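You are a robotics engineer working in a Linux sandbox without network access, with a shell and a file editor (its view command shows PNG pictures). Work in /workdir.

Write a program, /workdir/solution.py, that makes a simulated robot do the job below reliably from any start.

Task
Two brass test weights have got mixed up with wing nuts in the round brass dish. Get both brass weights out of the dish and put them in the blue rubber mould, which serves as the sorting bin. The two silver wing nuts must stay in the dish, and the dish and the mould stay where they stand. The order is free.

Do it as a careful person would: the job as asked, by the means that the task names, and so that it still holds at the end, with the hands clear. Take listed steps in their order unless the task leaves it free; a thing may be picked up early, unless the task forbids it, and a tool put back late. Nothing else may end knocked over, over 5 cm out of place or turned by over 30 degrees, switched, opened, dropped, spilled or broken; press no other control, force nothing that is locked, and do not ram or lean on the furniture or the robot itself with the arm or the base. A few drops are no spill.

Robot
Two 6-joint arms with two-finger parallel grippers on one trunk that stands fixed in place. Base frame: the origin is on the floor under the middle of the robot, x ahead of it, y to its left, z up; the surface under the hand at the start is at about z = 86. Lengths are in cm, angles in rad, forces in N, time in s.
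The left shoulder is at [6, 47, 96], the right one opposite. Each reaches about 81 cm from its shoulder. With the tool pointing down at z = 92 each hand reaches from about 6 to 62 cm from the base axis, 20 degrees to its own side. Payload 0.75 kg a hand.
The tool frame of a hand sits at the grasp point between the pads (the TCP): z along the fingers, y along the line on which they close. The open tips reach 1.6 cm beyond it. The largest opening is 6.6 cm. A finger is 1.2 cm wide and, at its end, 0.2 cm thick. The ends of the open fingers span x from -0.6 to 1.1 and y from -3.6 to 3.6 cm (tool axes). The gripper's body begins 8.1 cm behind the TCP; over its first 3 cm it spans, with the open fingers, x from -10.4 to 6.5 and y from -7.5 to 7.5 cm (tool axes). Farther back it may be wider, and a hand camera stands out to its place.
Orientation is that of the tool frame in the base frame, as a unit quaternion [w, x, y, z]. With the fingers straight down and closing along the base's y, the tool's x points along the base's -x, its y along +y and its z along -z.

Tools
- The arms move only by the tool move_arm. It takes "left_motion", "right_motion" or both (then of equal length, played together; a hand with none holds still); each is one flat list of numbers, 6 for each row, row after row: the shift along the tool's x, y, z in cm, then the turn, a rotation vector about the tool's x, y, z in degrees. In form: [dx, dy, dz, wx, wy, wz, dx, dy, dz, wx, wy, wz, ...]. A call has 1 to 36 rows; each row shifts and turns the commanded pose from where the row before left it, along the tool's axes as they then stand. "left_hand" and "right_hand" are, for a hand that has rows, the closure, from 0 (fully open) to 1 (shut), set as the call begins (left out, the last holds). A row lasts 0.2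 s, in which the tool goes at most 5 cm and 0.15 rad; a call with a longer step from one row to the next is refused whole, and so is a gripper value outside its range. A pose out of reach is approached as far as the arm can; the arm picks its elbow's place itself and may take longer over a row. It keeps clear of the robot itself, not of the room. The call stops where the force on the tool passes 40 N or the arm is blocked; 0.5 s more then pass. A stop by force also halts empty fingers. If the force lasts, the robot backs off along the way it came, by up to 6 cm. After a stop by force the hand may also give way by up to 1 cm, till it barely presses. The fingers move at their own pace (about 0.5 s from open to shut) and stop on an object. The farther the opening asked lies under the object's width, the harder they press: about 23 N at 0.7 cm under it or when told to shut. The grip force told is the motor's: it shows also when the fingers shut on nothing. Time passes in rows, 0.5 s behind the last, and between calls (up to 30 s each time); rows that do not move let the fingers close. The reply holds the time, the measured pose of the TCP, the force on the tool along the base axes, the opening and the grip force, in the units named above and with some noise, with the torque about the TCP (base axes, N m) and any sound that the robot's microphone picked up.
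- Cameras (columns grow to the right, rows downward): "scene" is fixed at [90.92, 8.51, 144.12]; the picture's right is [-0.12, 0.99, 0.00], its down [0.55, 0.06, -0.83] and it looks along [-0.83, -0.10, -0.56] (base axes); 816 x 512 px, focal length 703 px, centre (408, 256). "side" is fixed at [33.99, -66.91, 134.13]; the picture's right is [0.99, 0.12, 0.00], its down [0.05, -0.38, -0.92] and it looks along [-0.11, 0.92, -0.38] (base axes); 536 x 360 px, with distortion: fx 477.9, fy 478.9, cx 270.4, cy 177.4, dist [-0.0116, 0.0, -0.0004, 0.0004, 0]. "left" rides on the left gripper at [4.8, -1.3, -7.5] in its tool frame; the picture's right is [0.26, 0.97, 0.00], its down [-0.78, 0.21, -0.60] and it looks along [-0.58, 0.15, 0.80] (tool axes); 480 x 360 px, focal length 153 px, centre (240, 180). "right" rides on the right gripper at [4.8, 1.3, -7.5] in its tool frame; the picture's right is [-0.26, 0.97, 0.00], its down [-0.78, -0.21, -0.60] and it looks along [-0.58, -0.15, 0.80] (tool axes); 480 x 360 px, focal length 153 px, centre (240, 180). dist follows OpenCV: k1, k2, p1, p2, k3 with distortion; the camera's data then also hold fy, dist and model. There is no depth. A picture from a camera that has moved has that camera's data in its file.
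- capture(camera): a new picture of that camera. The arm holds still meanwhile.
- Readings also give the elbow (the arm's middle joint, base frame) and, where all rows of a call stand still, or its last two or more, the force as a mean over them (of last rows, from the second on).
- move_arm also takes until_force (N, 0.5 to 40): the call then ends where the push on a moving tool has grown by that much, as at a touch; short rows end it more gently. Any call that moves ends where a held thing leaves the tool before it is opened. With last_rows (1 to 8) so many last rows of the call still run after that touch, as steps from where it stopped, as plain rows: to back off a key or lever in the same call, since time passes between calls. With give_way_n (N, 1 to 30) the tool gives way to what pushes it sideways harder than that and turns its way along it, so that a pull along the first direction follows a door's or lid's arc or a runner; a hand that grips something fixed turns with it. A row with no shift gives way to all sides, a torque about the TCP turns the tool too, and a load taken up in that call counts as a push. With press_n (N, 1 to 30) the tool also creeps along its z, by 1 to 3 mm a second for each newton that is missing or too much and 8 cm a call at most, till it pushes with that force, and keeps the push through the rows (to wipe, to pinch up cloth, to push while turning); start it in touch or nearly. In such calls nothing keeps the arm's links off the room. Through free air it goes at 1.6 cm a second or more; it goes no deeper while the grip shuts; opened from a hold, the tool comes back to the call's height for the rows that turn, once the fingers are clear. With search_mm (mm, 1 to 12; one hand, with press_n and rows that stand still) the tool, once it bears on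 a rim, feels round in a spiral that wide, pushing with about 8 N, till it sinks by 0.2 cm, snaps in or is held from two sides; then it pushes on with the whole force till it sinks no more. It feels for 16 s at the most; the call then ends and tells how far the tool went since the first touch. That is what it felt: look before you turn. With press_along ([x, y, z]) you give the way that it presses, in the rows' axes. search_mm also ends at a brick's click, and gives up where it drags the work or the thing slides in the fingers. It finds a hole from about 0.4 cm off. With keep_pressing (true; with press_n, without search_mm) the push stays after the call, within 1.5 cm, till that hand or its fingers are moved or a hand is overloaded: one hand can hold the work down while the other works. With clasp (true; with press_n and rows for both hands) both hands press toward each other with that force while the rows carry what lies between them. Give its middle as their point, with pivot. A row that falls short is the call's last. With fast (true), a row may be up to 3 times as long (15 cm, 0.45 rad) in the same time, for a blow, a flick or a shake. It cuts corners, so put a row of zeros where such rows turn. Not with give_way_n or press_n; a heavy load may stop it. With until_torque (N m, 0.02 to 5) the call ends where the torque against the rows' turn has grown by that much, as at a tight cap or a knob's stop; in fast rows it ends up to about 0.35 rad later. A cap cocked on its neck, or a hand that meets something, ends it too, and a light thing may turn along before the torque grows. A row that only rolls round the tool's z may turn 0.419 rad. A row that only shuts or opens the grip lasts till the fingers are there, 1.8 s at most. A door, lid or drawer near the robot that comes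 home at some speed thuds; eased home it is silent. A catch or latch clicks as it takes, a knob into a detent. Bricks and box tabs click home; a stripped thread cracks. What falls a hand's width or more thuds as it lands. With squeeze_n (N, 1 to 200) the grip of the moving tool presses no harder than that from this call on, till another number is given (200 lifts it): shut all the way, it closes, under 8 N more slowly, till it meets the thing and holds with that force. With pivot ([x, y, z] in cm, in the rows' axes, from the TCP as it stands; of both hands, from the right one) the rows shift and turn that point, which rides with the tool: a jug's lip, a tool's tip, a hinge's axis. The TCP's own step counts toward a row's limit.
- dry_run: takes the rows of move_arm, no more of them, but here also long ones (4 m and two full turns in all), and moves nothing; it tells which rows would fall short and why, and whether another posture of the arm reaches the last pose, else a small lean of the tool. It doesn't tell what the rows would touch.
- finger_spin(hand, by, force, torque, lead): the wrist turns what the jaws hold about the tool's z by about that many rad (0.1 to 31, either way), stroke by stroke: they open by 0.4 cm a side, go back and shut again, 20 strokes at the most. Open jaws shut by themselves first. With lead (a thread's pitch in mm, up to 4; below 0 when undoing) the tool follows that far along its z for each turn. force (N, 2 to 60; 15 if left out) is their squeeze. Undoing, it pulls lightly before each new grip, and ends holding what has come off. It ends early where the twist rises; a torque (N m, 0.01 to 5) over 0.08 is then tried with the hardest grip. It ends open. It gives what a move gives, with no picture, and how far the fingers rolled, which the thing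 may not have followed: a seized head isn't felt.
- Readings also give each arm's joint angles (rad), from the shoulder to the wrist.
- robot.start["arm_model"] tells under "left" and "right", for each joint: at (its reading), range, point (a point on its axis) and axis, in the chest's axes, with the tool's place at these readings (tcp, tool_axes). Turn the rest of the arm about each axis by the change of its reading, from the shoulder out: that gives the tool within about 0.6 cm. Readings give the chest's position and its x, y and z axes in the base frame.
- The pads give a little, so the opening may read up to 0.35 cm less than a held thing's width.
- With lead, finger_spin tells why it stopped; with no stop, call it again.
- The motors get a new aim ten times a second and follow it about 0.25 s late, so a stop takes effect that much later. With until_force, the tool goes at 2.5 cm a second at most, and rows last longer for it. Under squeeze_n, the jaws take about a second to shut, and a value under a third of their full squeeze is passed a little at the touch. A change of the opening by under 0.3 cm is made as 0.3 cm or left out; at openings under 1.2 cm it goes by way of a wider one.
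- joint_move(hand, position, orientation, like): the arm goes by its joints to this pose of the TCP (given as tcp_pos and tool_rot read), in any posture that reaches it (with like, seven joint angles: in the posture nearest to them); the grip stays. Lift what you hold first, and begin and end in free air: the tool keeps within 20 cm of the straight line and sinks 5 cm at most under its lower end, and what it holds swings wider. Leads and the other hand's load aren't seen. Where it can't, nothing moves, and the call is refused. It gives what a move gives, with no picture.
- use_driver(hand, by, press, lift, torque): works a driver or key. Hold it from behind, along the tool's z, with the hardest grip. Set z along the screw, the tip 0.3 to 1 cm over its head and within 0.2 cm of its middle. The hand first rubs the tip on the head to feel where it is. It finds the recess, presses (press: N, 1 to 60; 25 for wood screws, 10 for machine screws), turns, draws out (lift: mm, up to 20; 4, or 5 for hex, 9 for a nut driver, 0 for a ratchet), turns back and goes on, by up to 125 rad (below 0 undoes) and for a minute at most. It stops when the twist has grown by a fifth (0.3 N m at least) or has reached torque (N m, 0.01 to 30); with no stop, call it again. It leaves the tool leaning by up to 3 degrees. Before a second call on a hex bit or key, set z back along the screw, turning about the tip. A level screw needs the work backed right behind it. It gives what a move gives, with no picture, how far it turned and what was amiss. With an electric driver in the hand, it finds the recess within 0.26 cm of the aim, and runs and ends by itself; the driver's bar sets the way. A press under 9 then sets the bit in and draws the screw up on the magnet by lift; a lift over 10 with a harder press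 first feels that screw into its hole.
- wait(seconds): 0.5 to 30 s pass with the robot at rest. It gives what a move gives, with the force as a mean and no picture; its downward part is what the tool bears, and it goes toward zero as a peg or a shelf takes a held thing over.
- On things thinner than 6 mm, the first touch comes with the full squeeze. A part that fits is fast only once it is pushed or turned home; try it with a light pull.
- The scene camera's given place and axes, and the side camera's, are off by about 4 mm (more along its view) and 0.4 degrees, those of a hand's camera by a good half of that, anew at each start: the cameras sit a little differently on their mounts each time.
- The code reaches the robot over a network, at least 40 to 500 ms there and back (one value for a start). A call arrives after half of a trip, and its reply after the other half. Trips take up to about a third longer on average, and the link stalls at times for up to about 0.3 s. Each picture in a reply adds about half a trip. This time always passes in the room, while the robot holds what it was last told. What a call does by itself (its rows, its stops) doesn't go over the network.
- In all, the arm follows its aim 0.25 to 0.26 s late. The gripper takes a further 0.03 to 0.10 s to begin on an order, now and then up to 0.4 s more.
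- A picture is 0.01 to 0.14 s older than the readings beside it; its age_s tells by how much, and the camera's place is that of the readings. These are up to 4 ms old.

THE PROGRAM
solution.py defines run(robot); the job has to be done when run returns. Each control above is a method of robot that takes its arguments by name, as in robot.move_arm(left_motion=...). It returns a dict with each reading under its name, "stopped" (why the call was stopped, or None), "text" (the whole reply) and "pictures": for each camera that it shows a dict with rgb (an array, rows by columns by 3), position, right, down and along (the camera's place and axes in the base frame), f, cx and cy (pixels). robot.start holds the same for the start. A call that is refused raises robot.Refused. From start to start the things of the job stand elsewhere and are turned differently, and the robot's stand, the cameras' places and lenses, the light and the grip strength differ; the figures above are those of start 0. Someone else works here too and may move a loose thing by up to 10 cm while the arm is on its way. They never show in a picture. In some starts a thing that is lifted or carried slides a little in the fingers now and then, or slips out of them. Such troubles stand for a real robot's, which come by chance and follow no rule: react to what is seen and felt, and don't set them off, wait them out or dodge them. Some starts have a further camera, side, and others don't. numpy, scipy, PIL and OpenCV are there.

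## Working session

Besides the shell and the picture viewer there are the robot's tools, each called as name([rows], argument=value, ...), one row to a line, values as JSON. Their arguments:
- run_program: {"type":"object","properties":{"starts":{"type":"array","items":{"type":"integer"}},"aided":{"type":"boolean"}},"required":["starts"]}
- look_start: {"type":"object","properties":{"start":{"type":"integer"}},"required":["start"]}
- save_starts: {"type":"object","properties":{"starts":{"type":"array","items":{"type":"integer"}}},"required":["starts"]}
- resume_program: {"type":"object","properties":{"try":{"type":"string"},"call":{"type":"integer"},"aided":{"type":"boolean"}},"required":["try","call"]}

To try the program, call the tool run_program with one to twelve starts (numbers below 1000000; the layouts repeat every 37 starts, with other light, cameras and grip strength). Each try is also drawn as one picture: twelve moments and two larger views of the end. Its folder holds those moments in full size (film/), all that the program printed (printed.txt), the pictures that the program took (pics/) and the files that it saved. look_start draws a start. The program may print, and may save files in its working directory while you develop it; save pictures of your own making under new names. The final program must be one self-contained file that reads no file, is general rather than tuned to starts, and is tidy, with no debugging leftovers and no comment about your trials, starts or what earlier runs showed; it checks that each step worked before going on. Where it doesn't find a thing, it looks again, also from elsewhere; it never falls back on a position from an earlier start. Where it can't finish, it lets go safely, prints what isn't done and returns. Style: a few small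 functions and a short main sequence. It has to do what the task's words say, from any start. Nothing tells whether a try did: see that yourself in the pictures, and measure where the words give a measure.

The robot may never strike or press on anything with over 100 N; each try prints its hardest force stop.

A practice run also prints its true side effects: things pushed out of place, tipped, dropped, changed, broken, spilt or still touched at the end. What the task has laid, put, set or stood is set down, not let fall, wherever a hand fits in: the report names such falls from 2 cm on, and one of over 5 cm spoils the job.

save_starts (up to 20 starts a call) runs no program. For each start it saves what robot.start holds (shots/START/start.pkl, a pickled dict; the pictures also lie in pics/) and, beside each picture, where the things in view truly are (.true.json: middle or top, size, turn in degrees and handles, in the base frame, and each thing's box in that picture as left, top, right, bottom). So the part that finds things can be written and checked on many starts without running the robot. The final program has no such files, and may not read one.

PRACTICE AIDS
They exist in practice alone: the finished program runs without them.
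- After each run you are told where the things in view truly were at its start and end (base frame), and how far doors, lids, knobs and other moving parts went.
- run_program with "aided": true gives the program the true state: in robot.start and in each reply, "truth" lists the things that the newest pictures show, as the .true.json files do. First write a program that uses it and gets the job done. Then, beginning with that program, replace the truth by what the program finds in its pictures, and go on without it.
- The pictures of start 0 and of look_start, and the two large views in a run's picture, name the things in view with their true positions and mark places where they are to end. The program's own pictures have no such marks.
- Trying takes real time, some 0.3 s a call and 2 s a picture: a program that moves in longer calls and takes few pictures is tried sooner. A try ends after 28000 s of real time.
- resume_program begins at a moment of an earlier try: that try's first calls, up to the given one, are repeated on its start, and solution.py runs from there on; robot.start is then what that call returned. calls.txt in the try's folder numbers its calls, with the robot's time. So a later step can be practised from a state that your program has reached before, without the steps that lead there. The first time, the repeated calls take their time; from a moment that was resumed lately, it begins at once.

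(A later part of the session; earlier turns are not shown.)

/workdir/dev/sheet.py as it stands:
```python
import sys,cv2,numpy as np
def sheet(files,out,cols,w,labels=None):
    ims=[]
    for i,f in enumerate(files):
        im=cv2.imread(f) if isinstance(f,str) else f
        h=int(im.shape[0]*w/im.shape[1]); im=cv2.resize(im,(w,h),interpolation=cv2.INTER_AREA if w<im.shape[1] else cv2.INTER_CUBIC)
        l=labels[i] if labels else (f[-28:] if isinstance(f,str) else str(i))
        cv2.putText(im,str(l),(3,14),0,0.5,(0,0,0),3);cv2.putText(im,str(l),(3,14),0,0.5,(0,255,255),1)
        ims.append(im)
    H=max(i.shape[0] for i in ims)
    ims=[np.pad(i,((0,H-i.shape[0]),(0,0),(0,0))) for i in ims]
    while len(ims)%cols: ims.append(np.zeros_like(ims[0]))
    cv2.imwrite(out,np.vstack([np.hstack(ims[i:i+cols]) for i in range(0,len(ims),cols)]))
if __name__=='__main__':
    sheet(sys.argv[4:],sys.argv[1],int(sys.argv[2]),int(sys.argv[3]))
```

View /workdir/dev/a.png

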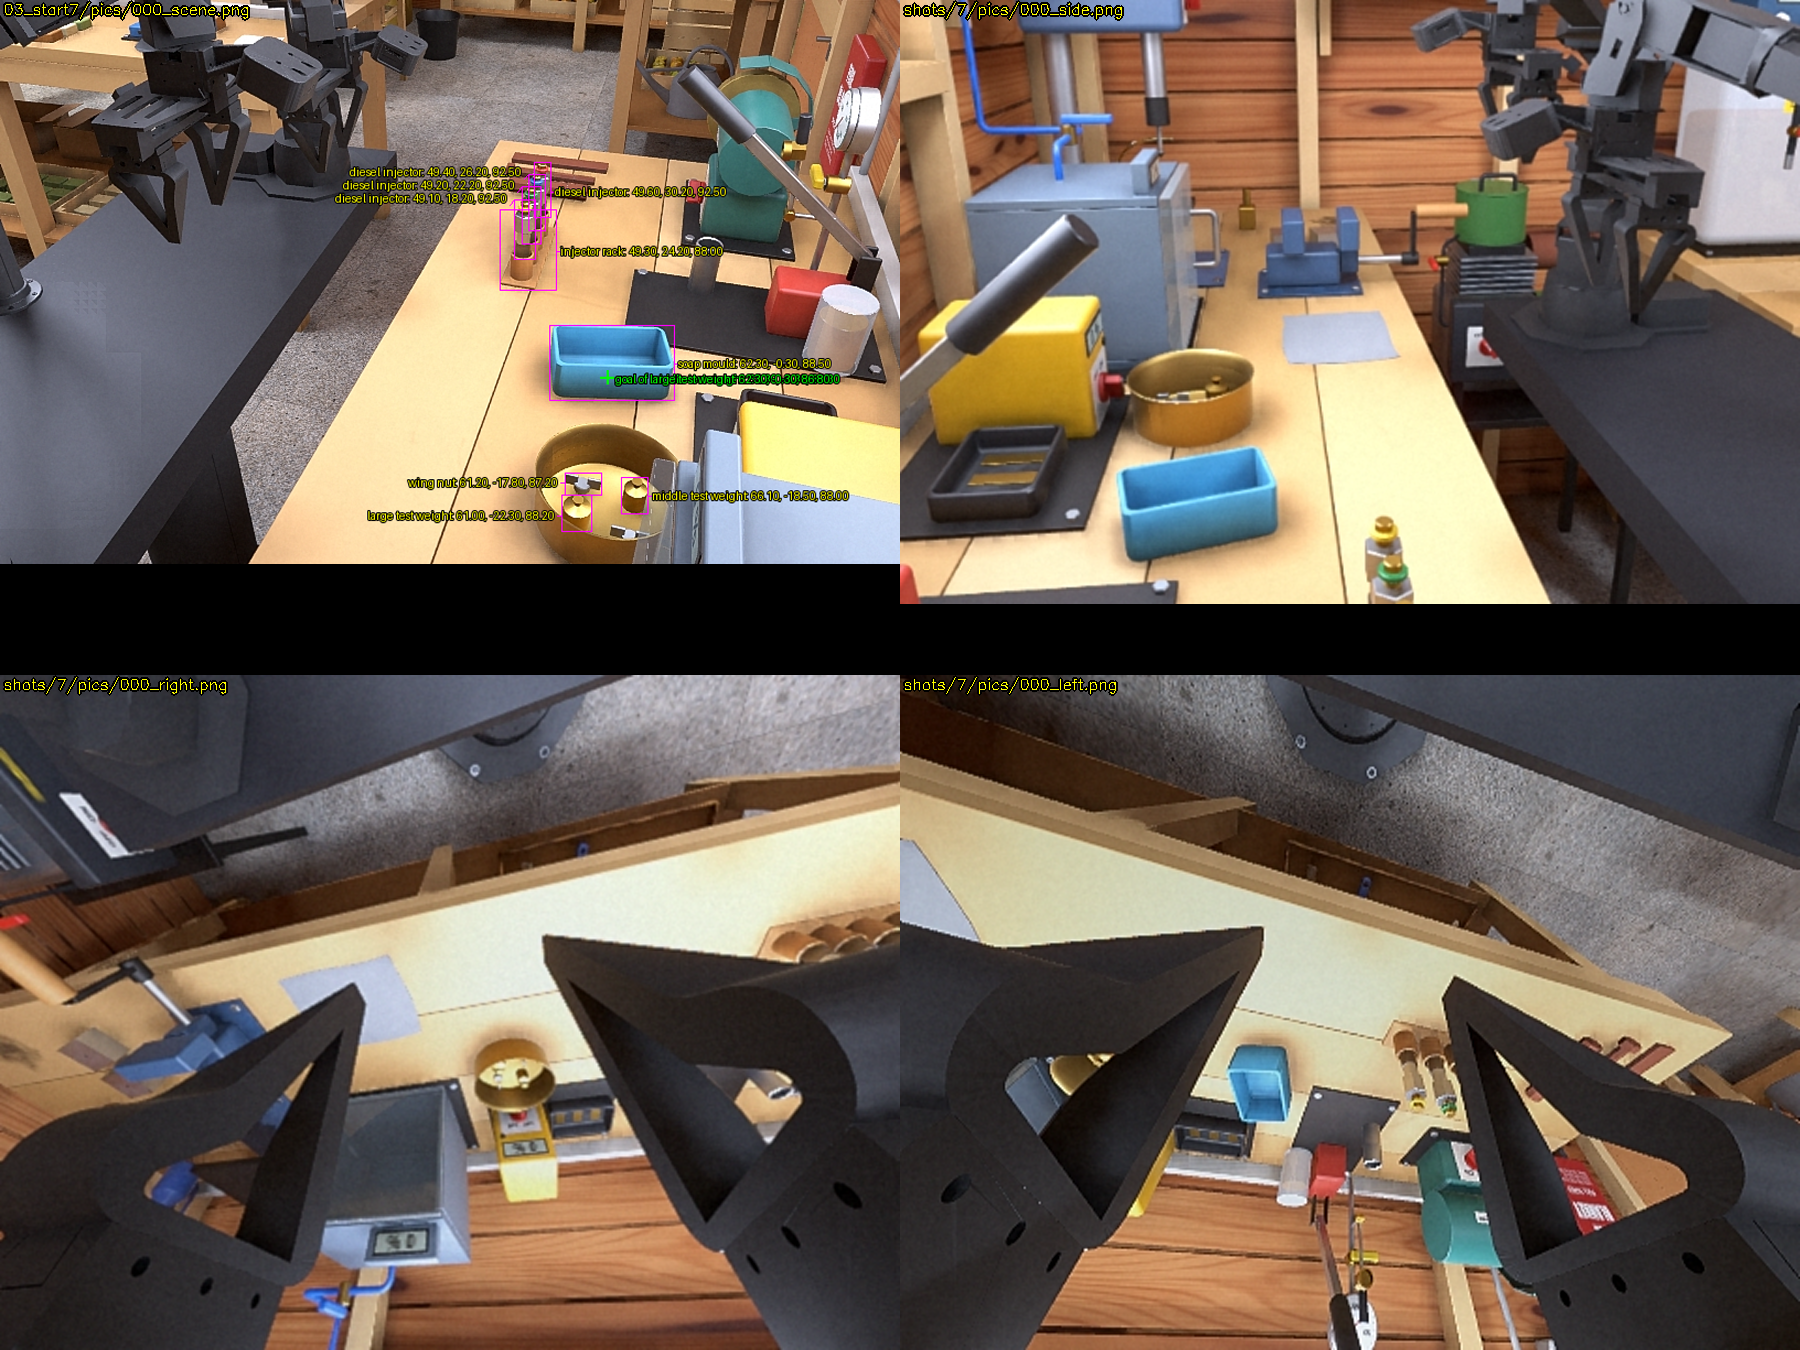

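```bash
cd /workdir; cat > dev/layouts.py <<'E'
import pickle,json,glob,os,sys
import numpy as np
def truth(s):
    T={}
    for f in glob.glob(f'/workdir/shots/{s}/pics/*.true.json'):
        for t in json.load(open(f))['things']:
            T.setdefault(t['name'],[])
            if all(t['centre']!=u['centre'] for u in T[t['name']]): T[t['name']].append(t)
    return T
def tilt(d,z=88.6):
    for th in range(0,80):
        t=np.radians(th)
        if np.sqrt(60.3**2-(20*np.cos(t)+z-96)**2)+20*np.sin(t)>=d: return th
    return 99
if __name__=='__main__':
  for s in range(37):
    T=truth(s)
    L=np.array(T['large test weight'][0]['centre'][:2]);M=np.array(T['middle test weight'][0]['centre'][:2]);B=np.array(T['soap mould'][0]['centre'][:2])
    yaw=np.radians(T['large test weight'][0]['yaw']); 
    inj=T['injector rack'][0]['centre'][:2] if 'injector rack' in T else None
    R=np.array([[np.cos(yaw),np.sin(yaw)],[-np.sin(yaw),np.cos(yaw)]])
    o=''
    for n,sh in(('R',(6,-47)),('L',(6,47))):
        o+=f' {n}: '+' '.join(f'{np.linalg.norm(p-sh):5.1f}({tilt(np.linalg.norm(p-sh)):2d})' for p in (L,M,B))
    ex=''
    if inj is not None:
        ex=f" bench: dish {np.round(R@((L+M)/2-inj),1)} mould {np.round(R@(B-inj),1)}"
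        for k in('battery charger switch','blow booth door','injector tester pump lever'):
            if k in T: ex+=f" {k[:7]} {np.round(R@(np.array(T[k][0]['centre'][:2])-inj),1)}"
    print(f'{s:2d}',o,f"myaw {T['soap mould'][0]['yaw']%180:4.0f}",ex)
E
python3 dev/layouts.py
python3 - <<'E'
import sys; sys.path.insert(0,'/workdir/dev')
from sheet import sheet
import cv2,pickle,numpy as np
def proj(p,X):
    d=np.asarray(X,float)-p['position']
    z=d@p['along']
    return np.stack([p['cx']+p['f']*(d@p['right'])/z,p['cy']+p['f']*(d@p['down'])/z],-1)
ims=[]
for s,c,h in((0,'scene','left'),(0,'side','right'),(7,'scene','right'),(33,'scene','right'),(15,'scene','right'),(21,'scene','left')):
    st=pickle.load(open(f'/workdir/shots/{s}/start.pkl','rb'));p=st['pictures'][c]
    u,v=proj(p,np.array(st[h+'_tcp_pos'])+[0,0,8]).astype(int)
    im=np.pad(p['rgb'][:,:,::-1],((200,200),(200,200),(0,0)))
    im=im[v+200-130:v+200+130,u+200-130:u+200+130]
    ims.append((255*(im/255.)**0.6).astype(np.uint8))
sheet(ims,'/workdir/dev/a.png',3,650)
E
```

```text
 0  R:  48.9( 0)  55.3( 0)  69.9(32) L:  63.6(14)  62.4(10)  44.8( 0) myaw    1  bench: dish [ -8.9 -44. ] mould [ -8.4 -22.1] blow bo [ 18.9 -69.2]
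 1  R:  46.4( 0)  52.8( 0)  75.2(50) L:  72.1(39)  71.7(37)  67.1(24) myaw   27  bench: dish [ -7.8 -44. ] mould [  6.6 -22.5]
 2  R:  58.7( 0)  65.1(18)  64.8(17) L:  74.0(45)  74.1(45)  56.1( 0) myaw   30  bench: dish [  9.3 -44. ] mould [ -0.8 -29.2] battery [ 24.7 -44.2] blow bo [ 18.8 -69.3]
 3  R:  50.1( 0)  56.5( 0)  61.5( 8) L:  75.8(52)  74.6(47)  46.7( 0) myaw  110  bench: dish [  3.4 -44. ] mould [ -9.8 -18.8] battery [ 24.6 -44.2] blow bo [ 18.6 -69.4] injecto [26.2 -8.3]
 4  R:  59.1( 1)  65.5(19)  74.1(46) L:  69.8(31)  69.8(31)  52.9( 0) myaw   16  bench: dish [  4.4 -44.1] mould [  0.8 -24.4]
 5  R:  50.9( 0)  57.1( 0)  69.9(32) L:  67.7(25)  67.8(26)  64.9(17) myaw  163  bench: dish [ -0.9 -38. ] mould [  7.7 -24.5] battery [ 25.  -43.9] blow bo [ 19.3 -69.2]
 6  R:  48.4( 0)  54.7( 0)  63.8(14) L:  74.0(45)  73.8(44)  64.1(15) myaw    0  bench: dish [ -4.5 -44. ] mould [ -2.6 -29.2]
 7  R:  60.3( 4)  66.5(22)  73.1(42) L:  88.5(99)  88.9(99)  73.5(44) myaw   11  bench: dish [ 15.8 -44.1] mould [ 13.8 -24. ]
 8  R:  42.6( 0)  49.0( 0)  62.3(10) L:  67.4(24)  65.4(19)  44.9( 0) myaw   64  bench: dish [ -5.8 -44. ] mould [ -8.  -21.5] blow bo [ 19.  -69.2] injecto [26.2 -8.1]
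 9  R:  44.2( 0)  50.5( 0)  66.5(22) L:  71.1(36)  70.7(34)  68.0(26) myaw   84  bench: dish [ -4. -44.] mould [  7.9 -29. ] battery [ 24.9 -43.9] blow bo [ 19.1 -69.2]
10  R:  65.4(19)  71.7(37)  71.9(38) L:  77.9(62)  78.1(64)  62.7(11) myaw  172  bench: dish [ 16.5 -43.9] mould [  9.8 -29.4]
11  R:  41.4( 0)  47.7( 0)  67.7(25) L:  73.7(44)  72.6(40)  62.0( 9) myaw   96  bench: dish [ -6.4 -44.1] mould [  4.1 -22.1] battery [ 25.1 -44. ] blow bo [ 19.4 -69.1]
12  R:  59.0( 1)  65.4(19)  73.6(44) L:  73.2(43)  72.8(41)  66.4(21) myaw   14  bench: dish [  8.4 -44. ] mould [ 13.5 -31.4] blow bo [ 18.9 -69.2]
13  R:  58.2( 0)  64.6(16)  63.1(12) L:  83.6(99)  84.4(99)  62.2(10) myaw   61  bench: dish [ 13.6 -43.9] mould [ -0.7 -27.2] blow bo [ 19.7 -69. ]
14  R:  42.8( 0)  49.1( 0)  58.8( 0) L:  70.5(34)  69.5(31)  53.5( 0) myaw   25  bench: dish [ -5.3 -44. ] mould [ -8.  -26.1] battery [ 24.9 -44.1] blow bo [ 19.  -69.3]
15  R:  59.2( 1)  65.6(19)  69.7(31) L:  74.4(47)  74.5(47)  58.3( 0) myaw   75  bench: dish [  5.5 -43.9] mould [  0.2 -27.1] blow bo [ 19.2 -69.1]
16  R:  60.6( 5)  67.1(23)  78.1(64) L:  74.3(46)  74.4(47)  49.7( 0) myaw    9  bench: dish [  6.4 -44. ] mould [ -1.7 -16.8]
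17  R:  55.3( 0)  61.6( 8)  68.7(28) L:  81.5(99)  81.7(99)  59.6( 2) myaw  120  bench: dish [  9.9 -44.1] mould [  2.3 -20.9] blow bo [ 18.8 -69.3]
18  R:  43.1( 0)  49.4( 0)  58.0( 0) L:  68.7(28)  67.7(25)  56.0( 0) myaw  150  bench: dish [ -6.  -44.1] mould [ -6.2 -29.6] battery [ 25.1 -43.9] blow bo [ 19.4 -69.1]
19  R:  60.2( 4)  66.5(22)  75.3(50) L:  73.3(43)  73.8(44)  66.7(22) myaw   16  bench: dish [  4.5 -44. ] mould [  7.8 -30.1]
20  R:  52.3( 0)  58.6( 0)  74.4(47) L:  67.5(25)  67.4(24)  52.6( 0) myaw   14  bench: dish [ -0.7 -38.2] mould [  0.4 -15.6] battery [ 25.2 -43.8] blow bo [ 19.6 -69.1] injecto [26.2 -7.8]
21  R:  44.8( 0)  51.1( 0)  60.8( 6) L:  65.9(20)  64.6(16)  56.0( 0) myaw    0  bench: dish [ -7.4 -44. ] mould [ -3.5 -30.7] battery [ 25.1 -43.8] blow bo [ 19.5 -69.1]
22  R:  43.6( 0)  50.0( 0)  55.5( 0) L:  84.0(99)  83.4(99)  68.3(27) myaw   91 
23  R:  42.4( 0)  48.6( 0)  63.1(12) L:  71.3(36)  70.8(35)  63.7(14) myaw  107  bench: dish [ -3.9 -44. ] mould [  3.6 -27.6] battery [ 25.1 -43.9] blow bo [ 19.5 -69.1]
24  R:  61.8( 9)  68.2(27)  80.9(99) L:  56.3( 0)  56.1( 0)  48.9( 0) myaw  176  bench: dish [ -1.1 -33.6] mould [  4.7 -17.8] injecto [26.2 -8.2]
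25  R:  59.0( 0)  65.2(18)  77.0(58) L:  60.1( 4)  60.1( 4)  50.2( 0) myaw  145  bench: dish [ -0.9 -33.8] mould [  1.9 -17.2] injecto [26.2 -7.9]
26  R:  51.6( 0)  57.9( 0)  64.5(16) L:  61.4( 7)  60.5( 5)  45.1( 0) myaw   11  bench: dish [ -1.2 -33.3] mould [ -6.2 -17.9] battery [ 24.6 -44.2] injecto [26.2 -8.2]
27  R:  50.8( 0)  57.3( 0)  64.3(15) L:  77.4(59)  77.2(59)  58.1( 0) myaw  108  bench: dish [ -0.7 -47.1] mould [ -7.1 -27.2]
28  R:  53.6( 0)  60.0( 3)  68.5(27) L:  74.6(47)  73.8(45)  50.1( 0) myaw  153  bench: dish [  2. -44.] mould [ -4.9 -19.5] blow bo [ 18.6 -69.3]
29  R:  39.8( 0)  46.2( 0)  58.3( 0) L:  83.7(99)  83.1(99)  71.6(37) myaw  171 
30  R:  54.8( 0)  61.2( 7)  68.8(28) L:  72.8(41)  72.8(41)  62.5(10) myaw   85  bench: dish [  3.7 -44. ] mould [  4.3 -29.3] blow bo [ 19.1 -69.2]
31  R:  37.8( 0)  43.9( 0)  60.2( 4) L:  69.2(30)  68.1(26)  62.1( 9) myaw   76  bench: dish [ -9.2 -43.9] mould [  1.8 -27.9] battery [ 24.5 -44.1] blow bo [ 18.6 -69.2]
32  R:  64.7(17)  71.0(35)  72.7(41) L:  77.3(59)  77.4(60)  56.8( 0) myaw  137  bench: dish [ 16.1 -44. ] mould [  6.7 -24.9]
33  R:  57.4( 0)  63.8(14)  72.7(41) L:  72.9(41)  72.9(41)  62.2(10) myaw  141  bench: dish [  7.8 -43.9] mould [  9.2 -27.8]
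34  R:  44.5( 0)  50.9( 0)  61.6( 8) L:  70.2(33)  69.5(30)  57.7( 0) myaw   75  bench: dish [ -7.2 -44. ] mould [ -5.6 -27.6] battery [ 25. -44.] blow bo [ 19.3 -69.2]
35  R:  58.2( 0)  64.5(16)  67.9(26) L:  82.0(99)  82.9(99)  61.2( 7) myaw  127  bench: dish [ 15.4 -44. ] mould [  4.4 -24.4] battery [ 24.7 -44.1] blow bo [ 18.8 -69.2]
36  R:  45.4( 0)  51.8( 0)  61.8( 8) L:  76.7(56)  76.6(56)  59.8( 3) myaw  127  bench: dish [  2.3 -43.9] mould [ -1.  -24.3] battery [ 25.  -43.9] blow bo [ 19.4 -69.1]
```

View /workdir/dev/a.png

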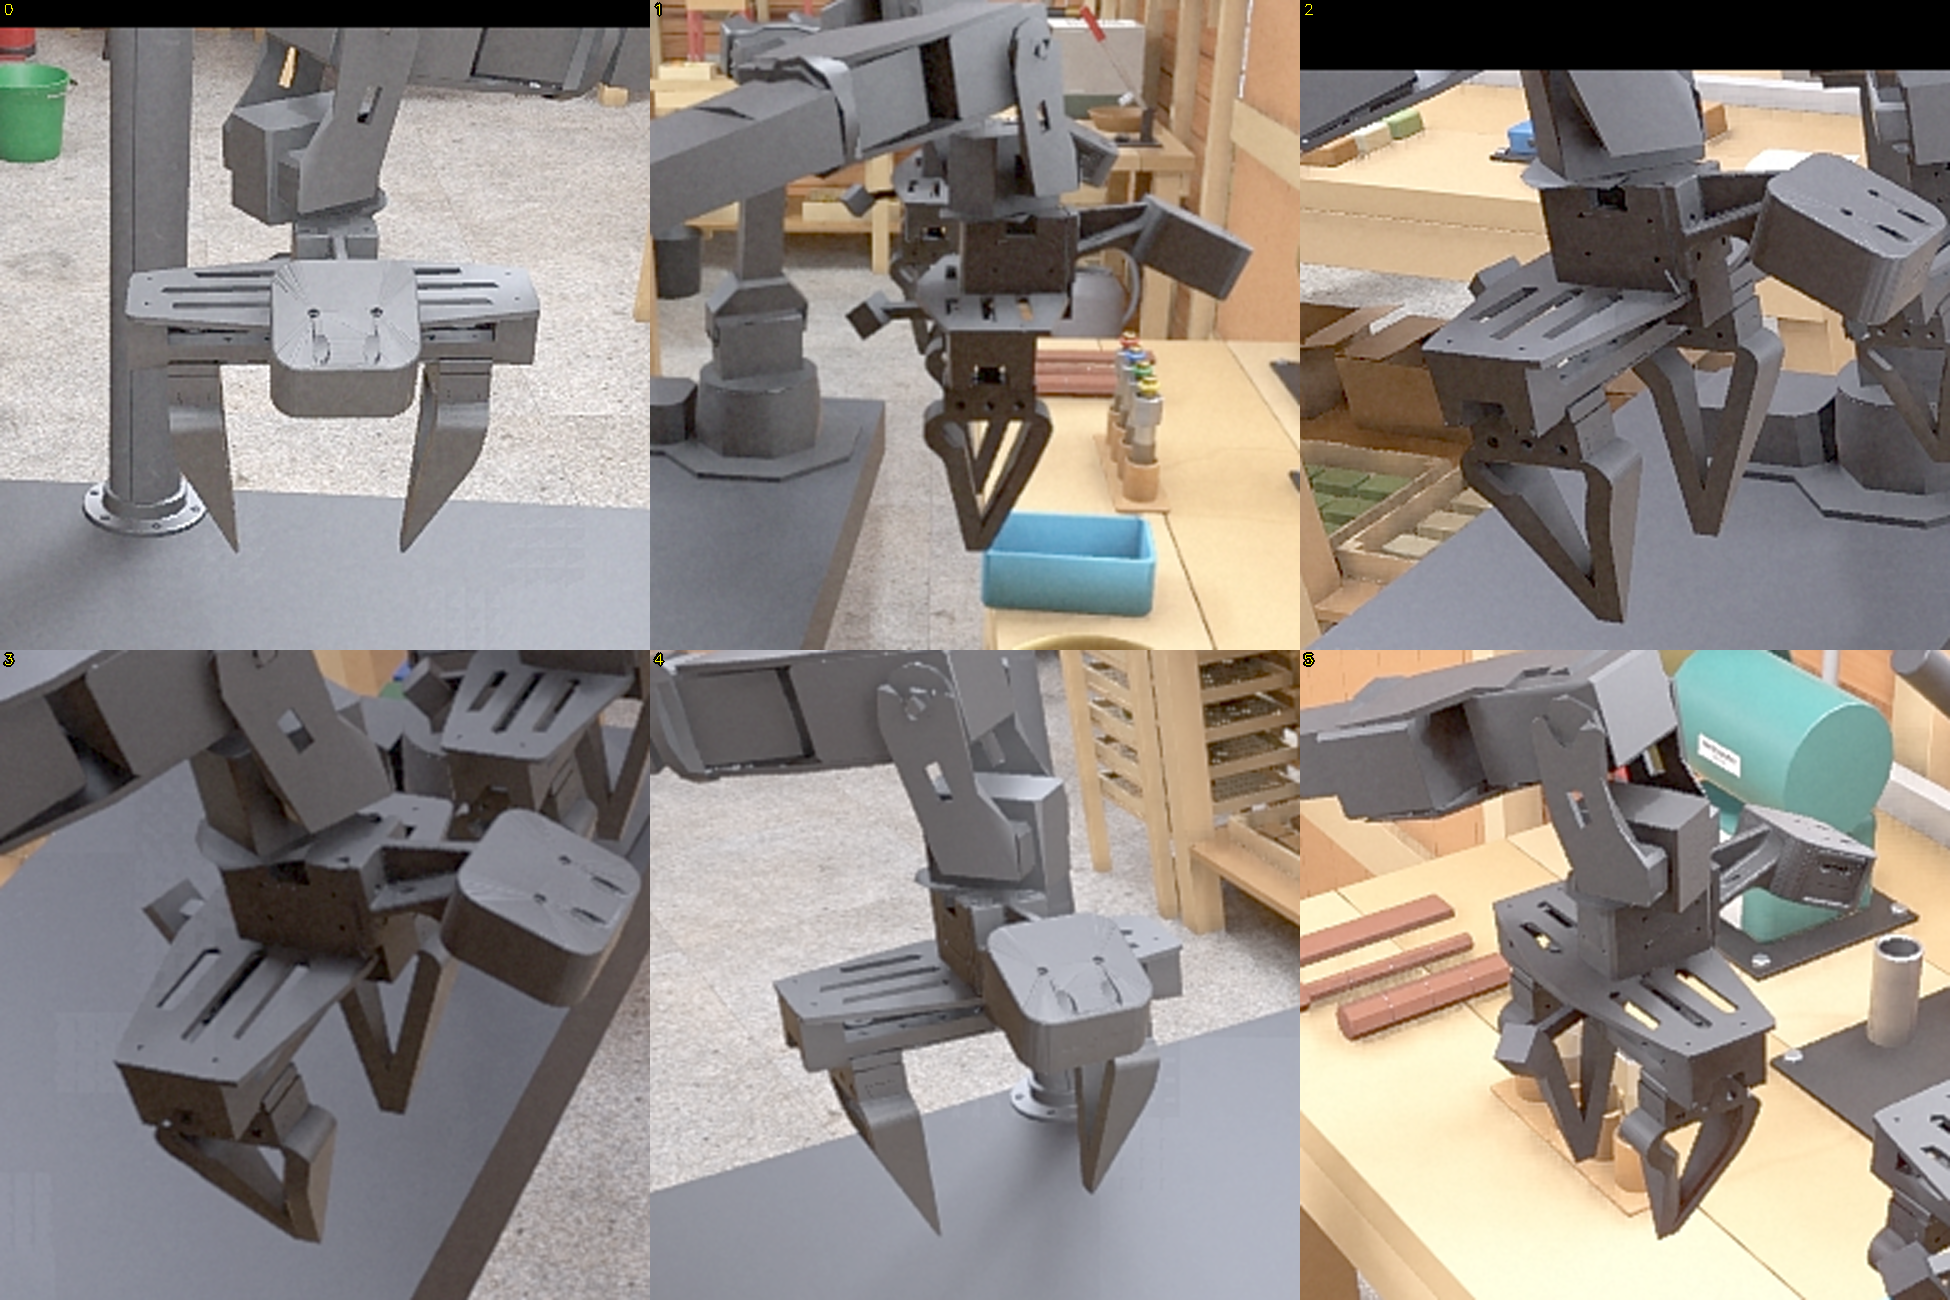

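```bash
cd /workdir; cat > solution.py <<'E'
import numpy as np, pickle, time
from scipy.spatial.transform import Rotation as Rot
def pose(r,h):
    w,x,y,z=r[h+'_tool_rot']
    return np.array(r[h+'_tcp_pos'],float),Rot.from_quat([x,y,z,w]).as_matrix()
def ori(yaw,pitch):
    return (Rot.from_euler('z',yaw,degrees=True)*Rot.from_euler('y',180-pitch,degrees=True)).as_matrix()
def rows(p0,R0,p1,R1,step=2.0,astep=0.12):
    rv=Rot.from_matrix(R0.T@R1).as_rotvec()
    n=int(max(1,np.ceil(np.linalg.norm(p1-p0)/step),np.ceil(np.linalg.norm(rv)/astep)))
    out=[];R=R0
    for i in range(n):
        out+=list(R.T@(p1-p0)/n)+list(np.degrees(rv/n))
        R=R@Rot.from_rotvec(rv/n).as_matrix()
    return [float(v) for v in out]
def run(robot):
    log=[]
    s=robot.start
    print([k for k in s]); 
    T={t['name']:t for t in s['truth']} if isinstance(s['truth'],list) else s['truth']
    print(T.keys())
    h='right'
    cmd=list(pose(s,h))
    def go(p,R,tag,**k):
        r=robot.move_arm(**{h+'_motion':rows(cmd[0],cmd[1],np.array(p,float),R)},**k)
        cmd[:]=[np.array(p,float),R]
        q,Q=pose(r,h)
        print(tag,'t',r['clock'],'err',np.round(q-cmd[0],2),np.round(Rot.from_matrix(Q@R.T).as_rotvec(degrees=True),1),'F',r[h+'_wrist_force'],r['stopped'],list(r.get('pictures',{})),r[h+'_joint angles'])
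        log.append((tag,r)); return r
    def cap(c):
        r=robot.capture(camera=c); log.append(('cap',r)); return r
    for i in range(3): r=go(cmd[0],cmd[1],'zero')
    print(r['text'])
    L=np.array(T['large test weight']['centre']);M=np.array(T['middle test weight']['centre'])
    az=np.degrees(np.arctan2(L[1]+47,L[0]-6))
    go([L[0]-3,L[1]-3,104],ori(az,10),'above'); r=cap('right'); print(r['text']); cap('scene')
    go(cmd[0],cmd[1],'zero');go(cmd[0],cmd[1],'zero')
    go([L[0],L[1],99],ori(az,10),'above'); cap('right')
    go([L[0],L[1],95],ori(az,10),'above'); cap('right');cap('scene')
    for d in ([0.3,0,0],[0.3,0,0],[0.3,0,0],[-0.3,0,0],[-0.3,0,0],[-0.3,0,0],[0,0.3,0],[0,0.3,0],[0,-0.3,0],[0,-0.3,0],[0,0,0.3],[0,0,0.3],[0,0,0.3],[0,0,-0.3],[0,0,-0.3],[0,0,-0.3]):
        go(cmd[0]+d,cmd[1],str(d))
    go([M[0],M[1],96],ori(az,25),'aboveM'); cap('right');cap('scene')
    r=robot.dry_run(right_motion=rows(cmd[0],cmd[1],cmd[0]+[10,10,0],cmd[1])); print(r)
    go([L[0],L[1],95],ori(az,5),'above',right_hand=0.3); cap('right')
    go([L[0],L[1],89.5],ori(az,5),'down',until_force=10); cap('right');cap('scene')
    r=go(cmd[0],cmd[1],'close',right_hand=1.0); print(r['text']);cap('right')
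    r=go([L[0],L[1],98],ori(az,5),'up'); print(r['text']);cap('right');cap('scene')
    r=go([L[0],L[1],89.3],ori(az,5),'down',until_force=10); print(r['text'])
    r=go(cmd[0],cmd[1],'open',right_hand=0.3); print(r['text']);cap('right')
    r=go([L[0],L[1],100],ori(az,5),'up')
    pickle.dump(log,open('log.pkl','wb'))
E
```

```text
(no output)
```

run_program(starts=[3], aided=true)

```text
start 3: the program ran to its end; ended at 41 s after 47 calls; force stops 0; side effects: wing nuts was pushed out of place; picture: runs/004_start3/film.png
truly, at the start (base frame, cm): middle test weight middle [50.8, -12.6, 88.0], turned 7.0 degrees; soap mould middle [32.4, 8.5, 88.5], turned -70.0 degrees; large test weight middle [46.3, -17.2, 88.2], turned 7.0 degrees; diesel injector middle [40.5, 22.4, 92.5], turned 7.0 degrees; wing nut middle [45.8, -12.7, 87.2], turned 7.0 degrees; diesel injector middle [40.0, 26.4, 92.5], turned 7.0 degrees; brass dish middle [48.6, -14.9, 88.9], turned 7.0 degrees; diesel injector middle [39.6, 30.4, 92.5], turned 7.0 degrees; wing nut middle [51.3, -17.1, 87.2], turned 7.0 degrees; injector rack middle [39.8, 28.4, 88.0], turned 7.0 degrees; diesel injector middle [39.1, 34.3, 92.5], turned 7.0 degrees; workshop rag middle [45.6, -38.0, 86.1], its own corners [[39.5, -48.2, 86.1], [54.0, -45.9, 86.1], [51.5, -28.4, 86.1], [36.9, -30.7, 86.2]], 100% lying open; injector tester pump lever middle [66.8, 23.4, 109.9], turned to -0.0 degrees (shut 0.0, open 40.0); blow booth door middle [66.7, -38.2, 97.7], turned to 0.0 degrees (shut 0.0, open 105.0); battery charger switch middle [69.6, -12.5, 90.5], turned to -0.0 degrees (shut 0.0, open 70.0)
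truly, at the end (base frame, cm): middle test weight middle [50.7, -13.2, 88.0], turned 8.0 degrees; soap mould middle [32.4, 8.5, 88.5], turned -70.0 degrees; large test weight middle [50.3, -18.4, 87.7], turned -139.0 degrees; brass dish middle [48.4, -15.7, 88.9], turned 9.0 degrees; wing nut middle [45.7, -13.3, 87.2], turned 8.0 degrees; wing nut middle [52.1, -16.9, 87.2], turned -33.0 degrees; workshop rag middle [45.6, -38.0, 86.1], its own corners [[39.5, -48.2, 86.1], [54.0, -45.9, 86.1], [51.5, -28.4, 86.1], [36.9, -30.7, 86.2]], 100% lying open; battery charger switch middle [69.6, -12.5, 90.5], turned to -0.0 degrees (shut 0.0, open 70.0); diesel injector middle [40.5, 22.4, 92.5], turned 7.0 degrees; diesel injector middle [40.0, 26.4, 92.5], turned 7.0 degrees; blow booth door middle [66.7, -38.2, 97.7], turned to 0.0 degrees (shut 0.0, open 105.0); diesel injector middle [39.6, 30.4, 92.5], turned 7.0 degrees; injector rack middle [39.8, 28.4, 88.0], turned 7.0 degrees; diesel injector middle [39.1, 34.3, 92.5], turned 7.0 degrees; injector tester pump lever middle [66.8, 23.4, 109.9], turned to -0.0 degrees (shut 0.0, open 40.0)
truly, parts that move: injector tester pump lever turns from 0 (shut) to 40 (open) degrees: -0 at the start, -0 to -0 on the way, -0 at the end; blow booth door turns from 0 (shut) to 105 (open) degrees: 0 at the start, 0 to 0 on the way, 0 at the end; battery charger switch turns from 0 (shut) to 70 (open) degrees: -0 at the start, -0 to -0 on the way, -0 at the end; bench vice jaw slides from 0 (shut) to 56 (open) mm: 0 at the start, 0 to 0 on the way, 0 at the end
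rist_force: [-3.1, -0.9, -1.6]
right_ft_torque: [-0.02, -0.15, -0.01]
right_gripper_width: 0.0
right_gripper_force: 23.5
right_joint angles: [0.635, 0.487, 0.0, 1.159, 0.012, 1.45, -0.003]
right_elbow: [21.5, -35.6, 119.7]
right joints allow a turn about the tool's z of: [2.967, -2.967]
chest position: [0.02, 0.01, 96.01]
chest axes: [[1.0, 0.0, 0.0], [0.0, 1.0, 0.0], [0.0, 0.0, 1.0]]
stopped in row 5 (right hand): the held thing left the tool; the commanded pose is now the measured one
down t 38.2 err [-0.13  0.12  0.6 ] [-0.3  1.2 -0.2] F [3.9, 2.1, 5.8] None [] [0.637, 0.525, 0.0, 1.356, 0.007, 1.194, 0.0]
clock: 38.2
left_tcp_pos: [28.0, 7.83, 109.48]
left_tool_rot: [-0.003, 0.0, 1.0, 0.006]
left_wrist_force: [-4.2, 8.7, -6.9]
left_ft_torque: [-0.37, -0.14, 0.0]
left_gripper_width: 6.59
left_gripper_force: 0.1
left_joint angles: [1.059, 0.36, 0.0, 0.958, 0.0, 1.836, 1.058]
left_elbow: [13.9, 32.9, 122.01]
right_tcp_pos: [46.17, -17.08, 89.9]
right_tool_rot: [0.031, -0.311, 0.95, 0.014]
right_wrist_force: [3.9, 2.1, 5.8]
right_ft_torque: [-0.2, 0.32, -0.03]
right_gripper_width: 0.0
right_gripper_force: 23.6
right_joint angles: [0.637, 0.525, 0.0, 1.356, 0.007, 1.194, 0.0]
right_elbow: [22.2, -34.99, 118.99]
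right joints allow a turn about the tool's z of: [2.967, -2.967]
chest position: [0.02, 0.01, 96.01]
chest axes: [[1.0, 0.0, 0.0], [0.0, 1.0, 0.0], [0.0, 0.0, 1.0]]
open t 39.2 err [-0.22  0.18  0.27] [-0.4  1.4 -0.1] F [8.4, 6.5, 5.4] None [] [0.639, 0.529, 0.0, 1.36, 0.009, 1.19, 0.0]
clock: 39.2
left_tcp_pos: [28.0, 7.83, 109.48]
left_tool_rot: [-0.003, 0.0, 1.0, 0.006]
left_wrist_force: [-4.5, 9.5, -7.0]
left_mean force: [-4.52, 8.87, -6.9]
left_ft_torque: [-0.34, -0.13, -0.04]
left_gripper_width: 6.59
left_gripper_force: 0.1
left_joint angles: [1.059, 0.36, 0.0, 0.958, 0.0, 1.836, 1.058]
left_elbow: [13.9, 32.9, 122.01]
right_tcp_pos: [46.08, -17.02, 89.57]
right_tool_rot: [0.029, -0.312, 0.95, 0.014]
right_wrist_force: [8.4, 6.5, 5.4]
right_mean force: [2.18, 1.63, 4.64]
right_ft_torque: [-0.38, 0.24, 0.04]
right_gripper_width: 4.56
right_gripper_force: 0.0
right_joint angles: [0.639, 0.529, 0.0, 1.36, 0.009, 1.19, 0.0]
right_elbow: [22.29, -34.91, 118.88]
right joints allow a turn about the tool's z of: [2.967, -2.967]
chest position: [0.02, 0.01, 96.01]
chest axes: [[1.0, 0.0, 0.0], [0.0, 1.0, 0.0], [0.0, 0.0, 1.0]]
up t 41.3 err [-0.19  0.27 -1.98] [-2.   3.6  0.3] F [-3.7, -1.1, -8.5] None [] [0.641, 0.51, 0.0, 1.103, 0.009, 1.513, -0.002]
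```

```bash
cd /workdir/runs/004_start3; ls . pics film; grep -v "^left_\|^chest\|^right" printed.txt | cut -c1-250; head -50 calls.txt | cut -c1-150
```

```text
.:
calls.txt
film
film.png
log.pkl
pics
printed.txt
solution.py

film:
00_0s.png
01_5s.png
02_10s.png
03_15s.png
04_20s.png
05_25s.png
06_25s.png
07_30s.png
08_30s.png
09_34s.png
10_39s.png
11_41s.png

pics:
000_left.json
000_left.png
000_right.json
000_right.png
000_scene.json
000_scene.png
000_side.json
000_side.png
005_right.json
005_right.png
006_scene.json
006_scene.png
010_right.json
010_right.png
012_right.json
012_right.png
013_scene.json
013_scene.png
033_right.json
033_right.png
034_scene.json
034_scene.png
037_right.json
037_right.png
039_right.json
039_right.png
041_scene.json
041_scene.png
043_right.json
043_right.png
045_right.json
045_right.png
046_scene.json
046_scene.png
050_right.json
050_right.png
['stopped', 'text', 'clock', 'left_tcp_pos', 'left_tool_rot', 'left_wrist_force', 'left_ft_torque', 'left_gripper_width', 'left_gripper_force', 'left_joint angles', 'left_elbow', 'right_tcp_pos', 'right_tool_rot', 'right_wrist_force', 'right_ft_torqu
dict_keys(['middle test weight', 'soap mould', 'large test weight', 'diesel injector', 'wing nut', 'brass dish', 'injector rack', 'workshop rag', 'injector tester pump lever', 'blow booth door', 'battery charger switch'])
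zero t 0.8 err [0.05 0.05 0.  ] [ 0.1 -0.1  0. ] F [5.3, 7.5, 7.5] None [] [0.873, 0.113, 0.0, 1.311, 0.0, 1.73, 0.871]
zero t 1.6 err [0.05 0.05 0.  ] [ 0.1 -0.1  0. ] F [6.8, 6.8, 7.4] None [] [0.873, 0.113, 0.0, 1.311, 0.0, 1.73, 0.871]
zero t 2.5 err [0.05 0.05 0.  ] [ 0.1 -0.1  0. ] F [5.1, 7.3, 7.2] None [] [0.873, 0.113, 0.0, 1.311, 0.0, 1.73, 0.871]
clock: 2.5
above t 4.5 err [-0.15  0.    0.85] [ 0.8 -0.5 -0.2] F [2.5, 2.8, 7.2] None [] [0.621, 0.211, 0.0, 1.347, 0.009, 1.396, -0.01]
taken
zero t 5.7 err [-0.11  0.01  0.83] [ 0.8 -0.4 -0.2] F [1.8, 2.9, 7.2] None [] [0.621, 0.211, 0.0, 1.347, 0.009, 1.395, -0.014]
zero t 6.6 err [-0.11  0.01  0.83] [ 0.8 -0.4 -0.2] F [2.3, 3.1, 8.2] None [] [0.621, 0.211, 0.0, 1.347, 0.009, 1.395, -0.014]
above t 8.0 err [-0.29 -0.32  0.19] [ 0.2  0.5 -0.2] F [-14.9, -12.5, -5.3] None [] [0.632, 0.372, 0.0, 1.295, 0.009, 1.306, -0.003]
above t 9.2 err [0.13 0.02 0.8 ] [ 0.8 -0.2 -0.3] F [4.0, 2.4, 7.1] None [] [0.632, 0.398, 0.0, 1.372, 0.009, 1.185, -0.002]
[0.3, 0, 0] t 10.5 err [-0.15  0.02  0.32] [ 0.6  0.  -0.2] F [-10.3, -6.8, -0.5] None [] [0.632, 0.407, 0.0, 1.374, 0.009, 1.182, -0.003]
[0.3, 0, 0] t 11.3 err [-0.33 -0.03  0.13] [ 0.4  0.1 -0.2] F [-17.7, -11.8, -4.4] None [] [0.63, 0.412, 0.0, 1.37, 0.009, 1.183, -0.007]
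[0.3, 0, 0] t 12.2 err [-0.34 -0.02  0.13] [ 0.4  0.1 -0. ] F [-17.7, -11.4, -5.0] None [] [0.627, 0.421, 0.0, 1.356, 0.009, 1.189, -0.01]
[-0.3, 0, 0] t 13.0 err [0.03 0.02 0.11] [ 0.4  0.1 -0. ] F [2.8, 2.2, 2.7] None [] [0.627, 0.424, 0.0, 1.353, 0.009, 1.19, -0.01]
[-0.3, 0, 0] t 13.8 err [ 0.15  0.05 -0.13] [ 0.2  0.4 -0.2] F [10.2, 7.4, 4.7] None [] [0.628, 0.424, 0.0, 1.36, 0.009, 1.189, -0.007]
[-0.3, 0, 0] t 14.7 err [ 0.2   0.06 -0.42] [ 0.1  0.7 -0.2] F [13.8, 8.0, 4.3] None [] [0.632, 0.424, 0.0, 1.368, 0.009, 1.185, -0.003]
[0, 0.3, 0] t 15.5 err [ 0.03 -0.09 -0.52] [-0.   0.8 -0.3] F [4.8, 2.4, 0.1] None [] [0.637, 0.424, 0.0, 1.372, 0.009, 1.183, 0.002]
[0, 0.3, 0] t 16.4 err [-0.08 -0.2  -0.49] [ 0.1  0.8 -0.3] F [-10.9, -8.6, -6.0] None [] [0.641, 0.424, 0.0, 1.368, 0.009, 1.185, 0.007]
[0, -0.3, 0] t 17.2 err [-0.08  0.1  -0.48] [ 0.1  0.8 -0.3] F [2.2, 2.3, 0.4] None [] [0.641, 0.424, 0.0, 1.368, 0.009, 1.185, 0.007]
[0, -0.3, 0] t 18.0 err [ 0.01  0.26 -0.46] [ 0.1  0.7 -0.2] F [12.1, 10.7, 2.9] None [] [0.639, 0.424, 0.0, 1.37, 0.009, 1.185, 0.003]
[0, 0, 0.3] t 18.8 err [ 0.03  0.21 -0.78] [-0.   0.8 -0.2] F [9.0, 7.5, -0.4] None [] [0.637, 0.424, 0.0, 1.37, 0.009, 1.185, 0.002]
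[0, 0, 0.3] t 19.7 err [-0.14  0.08 -1.1 ] [-0.3  1.3 -0.2] F [0.0, 1.0, -6.1] None [] [0.637, 0.424, 0.0, 1.37, 0.009, 1.196, 0.002]
[0, 0, 0.3] t 20.5 err [-0.22  0.03 -1.39] [-0.5  1.6 -0.2] F [-5.4, -4.0, -8.5] None [] [0.637, 0.424, 0.0, 1.368, 0.009, 1.203, 0.002]
[0, 0, -0.3] t 21.3 err [-0.2   0.05 -1.08] [-0.5  1.5 -0.2] F [2.8, 3.2, -2.4] None [] [0.637, 0.424, 0.0, 1.368, 0.009, 1.203, 0.002]
[0, 0, -0.3] t 22.1 err [-0.07  0.13 -0.74] [-0.3  1.2 -0.2] F [6.3, 5.8, 0.8] None [] [0.637, 0.424, 0.0, 1.368, 0.009, 1.194, 0.002]
[0, 0, -0.3] t 23.0 err [ 0.07  0.23 -0.43] [ 0.1  0.7 -0.2] F [12.4, 10.7, 3.9] None [] [0.637, 0.424, 0.0, 1.368, 0.009, 1.187, 0.002]
aboveM t 24.4 err [-0.32 -0.28  0.18] [-0.3  0.9  0. ] F [-16.2, -12.0, -2.9] None [] [0.656, 0.452, 0.0, 1.318, -0.003, 0.949, 0.019]
{'stopped': None, 'text': 'right hand would fall short: row 6, 7, 8 (row 6: the arm is stretched; short by 0.8 cm and 0.0 rad; no clear posture reaches the last pose from here; it does with the tool turned by [0.314, -0.419, 0.0] rad about the base a
above t 26.4 err [-0.2   0.18  0.21] [ 0.6 -0.3 -0.2] F [-15.8, -10.6, -4.3] None [] [0.641, 0.457, 0.0, 1.288, 0.005, 1.3, 0.003]
down t 29.7 err [0.01 0.25 1.12] [ 0.5 -0.3 -0.2] F [-2.4, -2.2, -2.4] stopped in row 3 (right hand): the force on the tool changed by as much as was asked; the commanded pose now lies on the row's line, as far along as the tool got [] [0.639, 0.504,
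close t 31.3 err [-0.22  0.    1.34] [ 0.1  0.6 -0.2] F [-13.6, -8.5, 0.3] None [] [0.637, 0.501, 0.0, 1.365, 0.007, 1.197, 0.0]
clock: 31.3
up t 33.7 err [-0.08  0.13 -0.41] [-0.9  2.2 -0.1] F [-3.1, -0.9, -1.6] stopped in row 5 (right hand): the held thing left the tool; the commanded pose is now the measured one [] [0.635, 0.487, 0.0, 1.159, 0.012, 1.45, -0.003]
clock: 33.7
stopped in row 5 (right hand): the held thing left the tool; the commanded pose is now the measured one
down t 38.2 err [-0.13  0.12  0.6 ] [-0.3  1.2 -0.2] F [3.9, 2.1, 5.8] None [] [0.637, 0.525, 0.0, 1.356, 0.007, 1.194, 0.0]
clock: 38.2
open t 39.2 err [-0.22  0.18  0.27] [-0.4  1.4 -0.1] F [8.4, 6.5, 5.4] None [] [0.639, 0.529, 0.0, 1.36, 0.009, 1.19, 0.0]
clock: 39.2
up t 41.3 err [-0.19  0.27 -1.98] [-2.   3.6  0.3] F [-3.7, -1.1, -8.5] None [] [0.641, 0.51, 0.0, 1.103, 0.009, 1.513, -0.002]
1 0.8 s move_arm
2 1.6 s move_arm
3 2.5 s move_arm
4 4.5 s move_arm
5 4.6 s capture
6 4.8 s capture
7 5.7 s move_arm
8 6.6 s move_arm
9 8.0 s move_arm
10 8.1 s capture
11 9.2 s move_arm
12 9.4 s capture
13 9.6 s capture
14 10.5 s move_arm
15 11.3 s move_arm
16 12.2 s move_arm
17 13.0 s move_arm
18 13.8 s move_arm
19 14.7 s move_arm
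20 15.5 s move_arm
21 16.4 s move_arm
22 17.2 s move_arm
23 18.0 s move_arm
24 18.8 s move_arm
25 19.7 s move_arm
26 20.5 s move_arm
27 21.3 s move_arm
28 22.1 s move_arm
29 23.0 s move_arm
30 24.4 s move_arm
31 24.5 s capture
32 24.7 s capture
33 24.9 s dry_run
34 26.4 s move_arm
35 26.5 s capture
36 29.7 s move_arm
37 29.8 s capture
38 30.0 s capture
39 31.3 s move_arm
40 31.5 s capture
41 33.7 s move_arm
42 33.8 s capture
43 34.0 s capture
44 38.2 s move_arm
45 39.2 s move_arm
46 39.4 s capture
47 41.3 s move_arm
```

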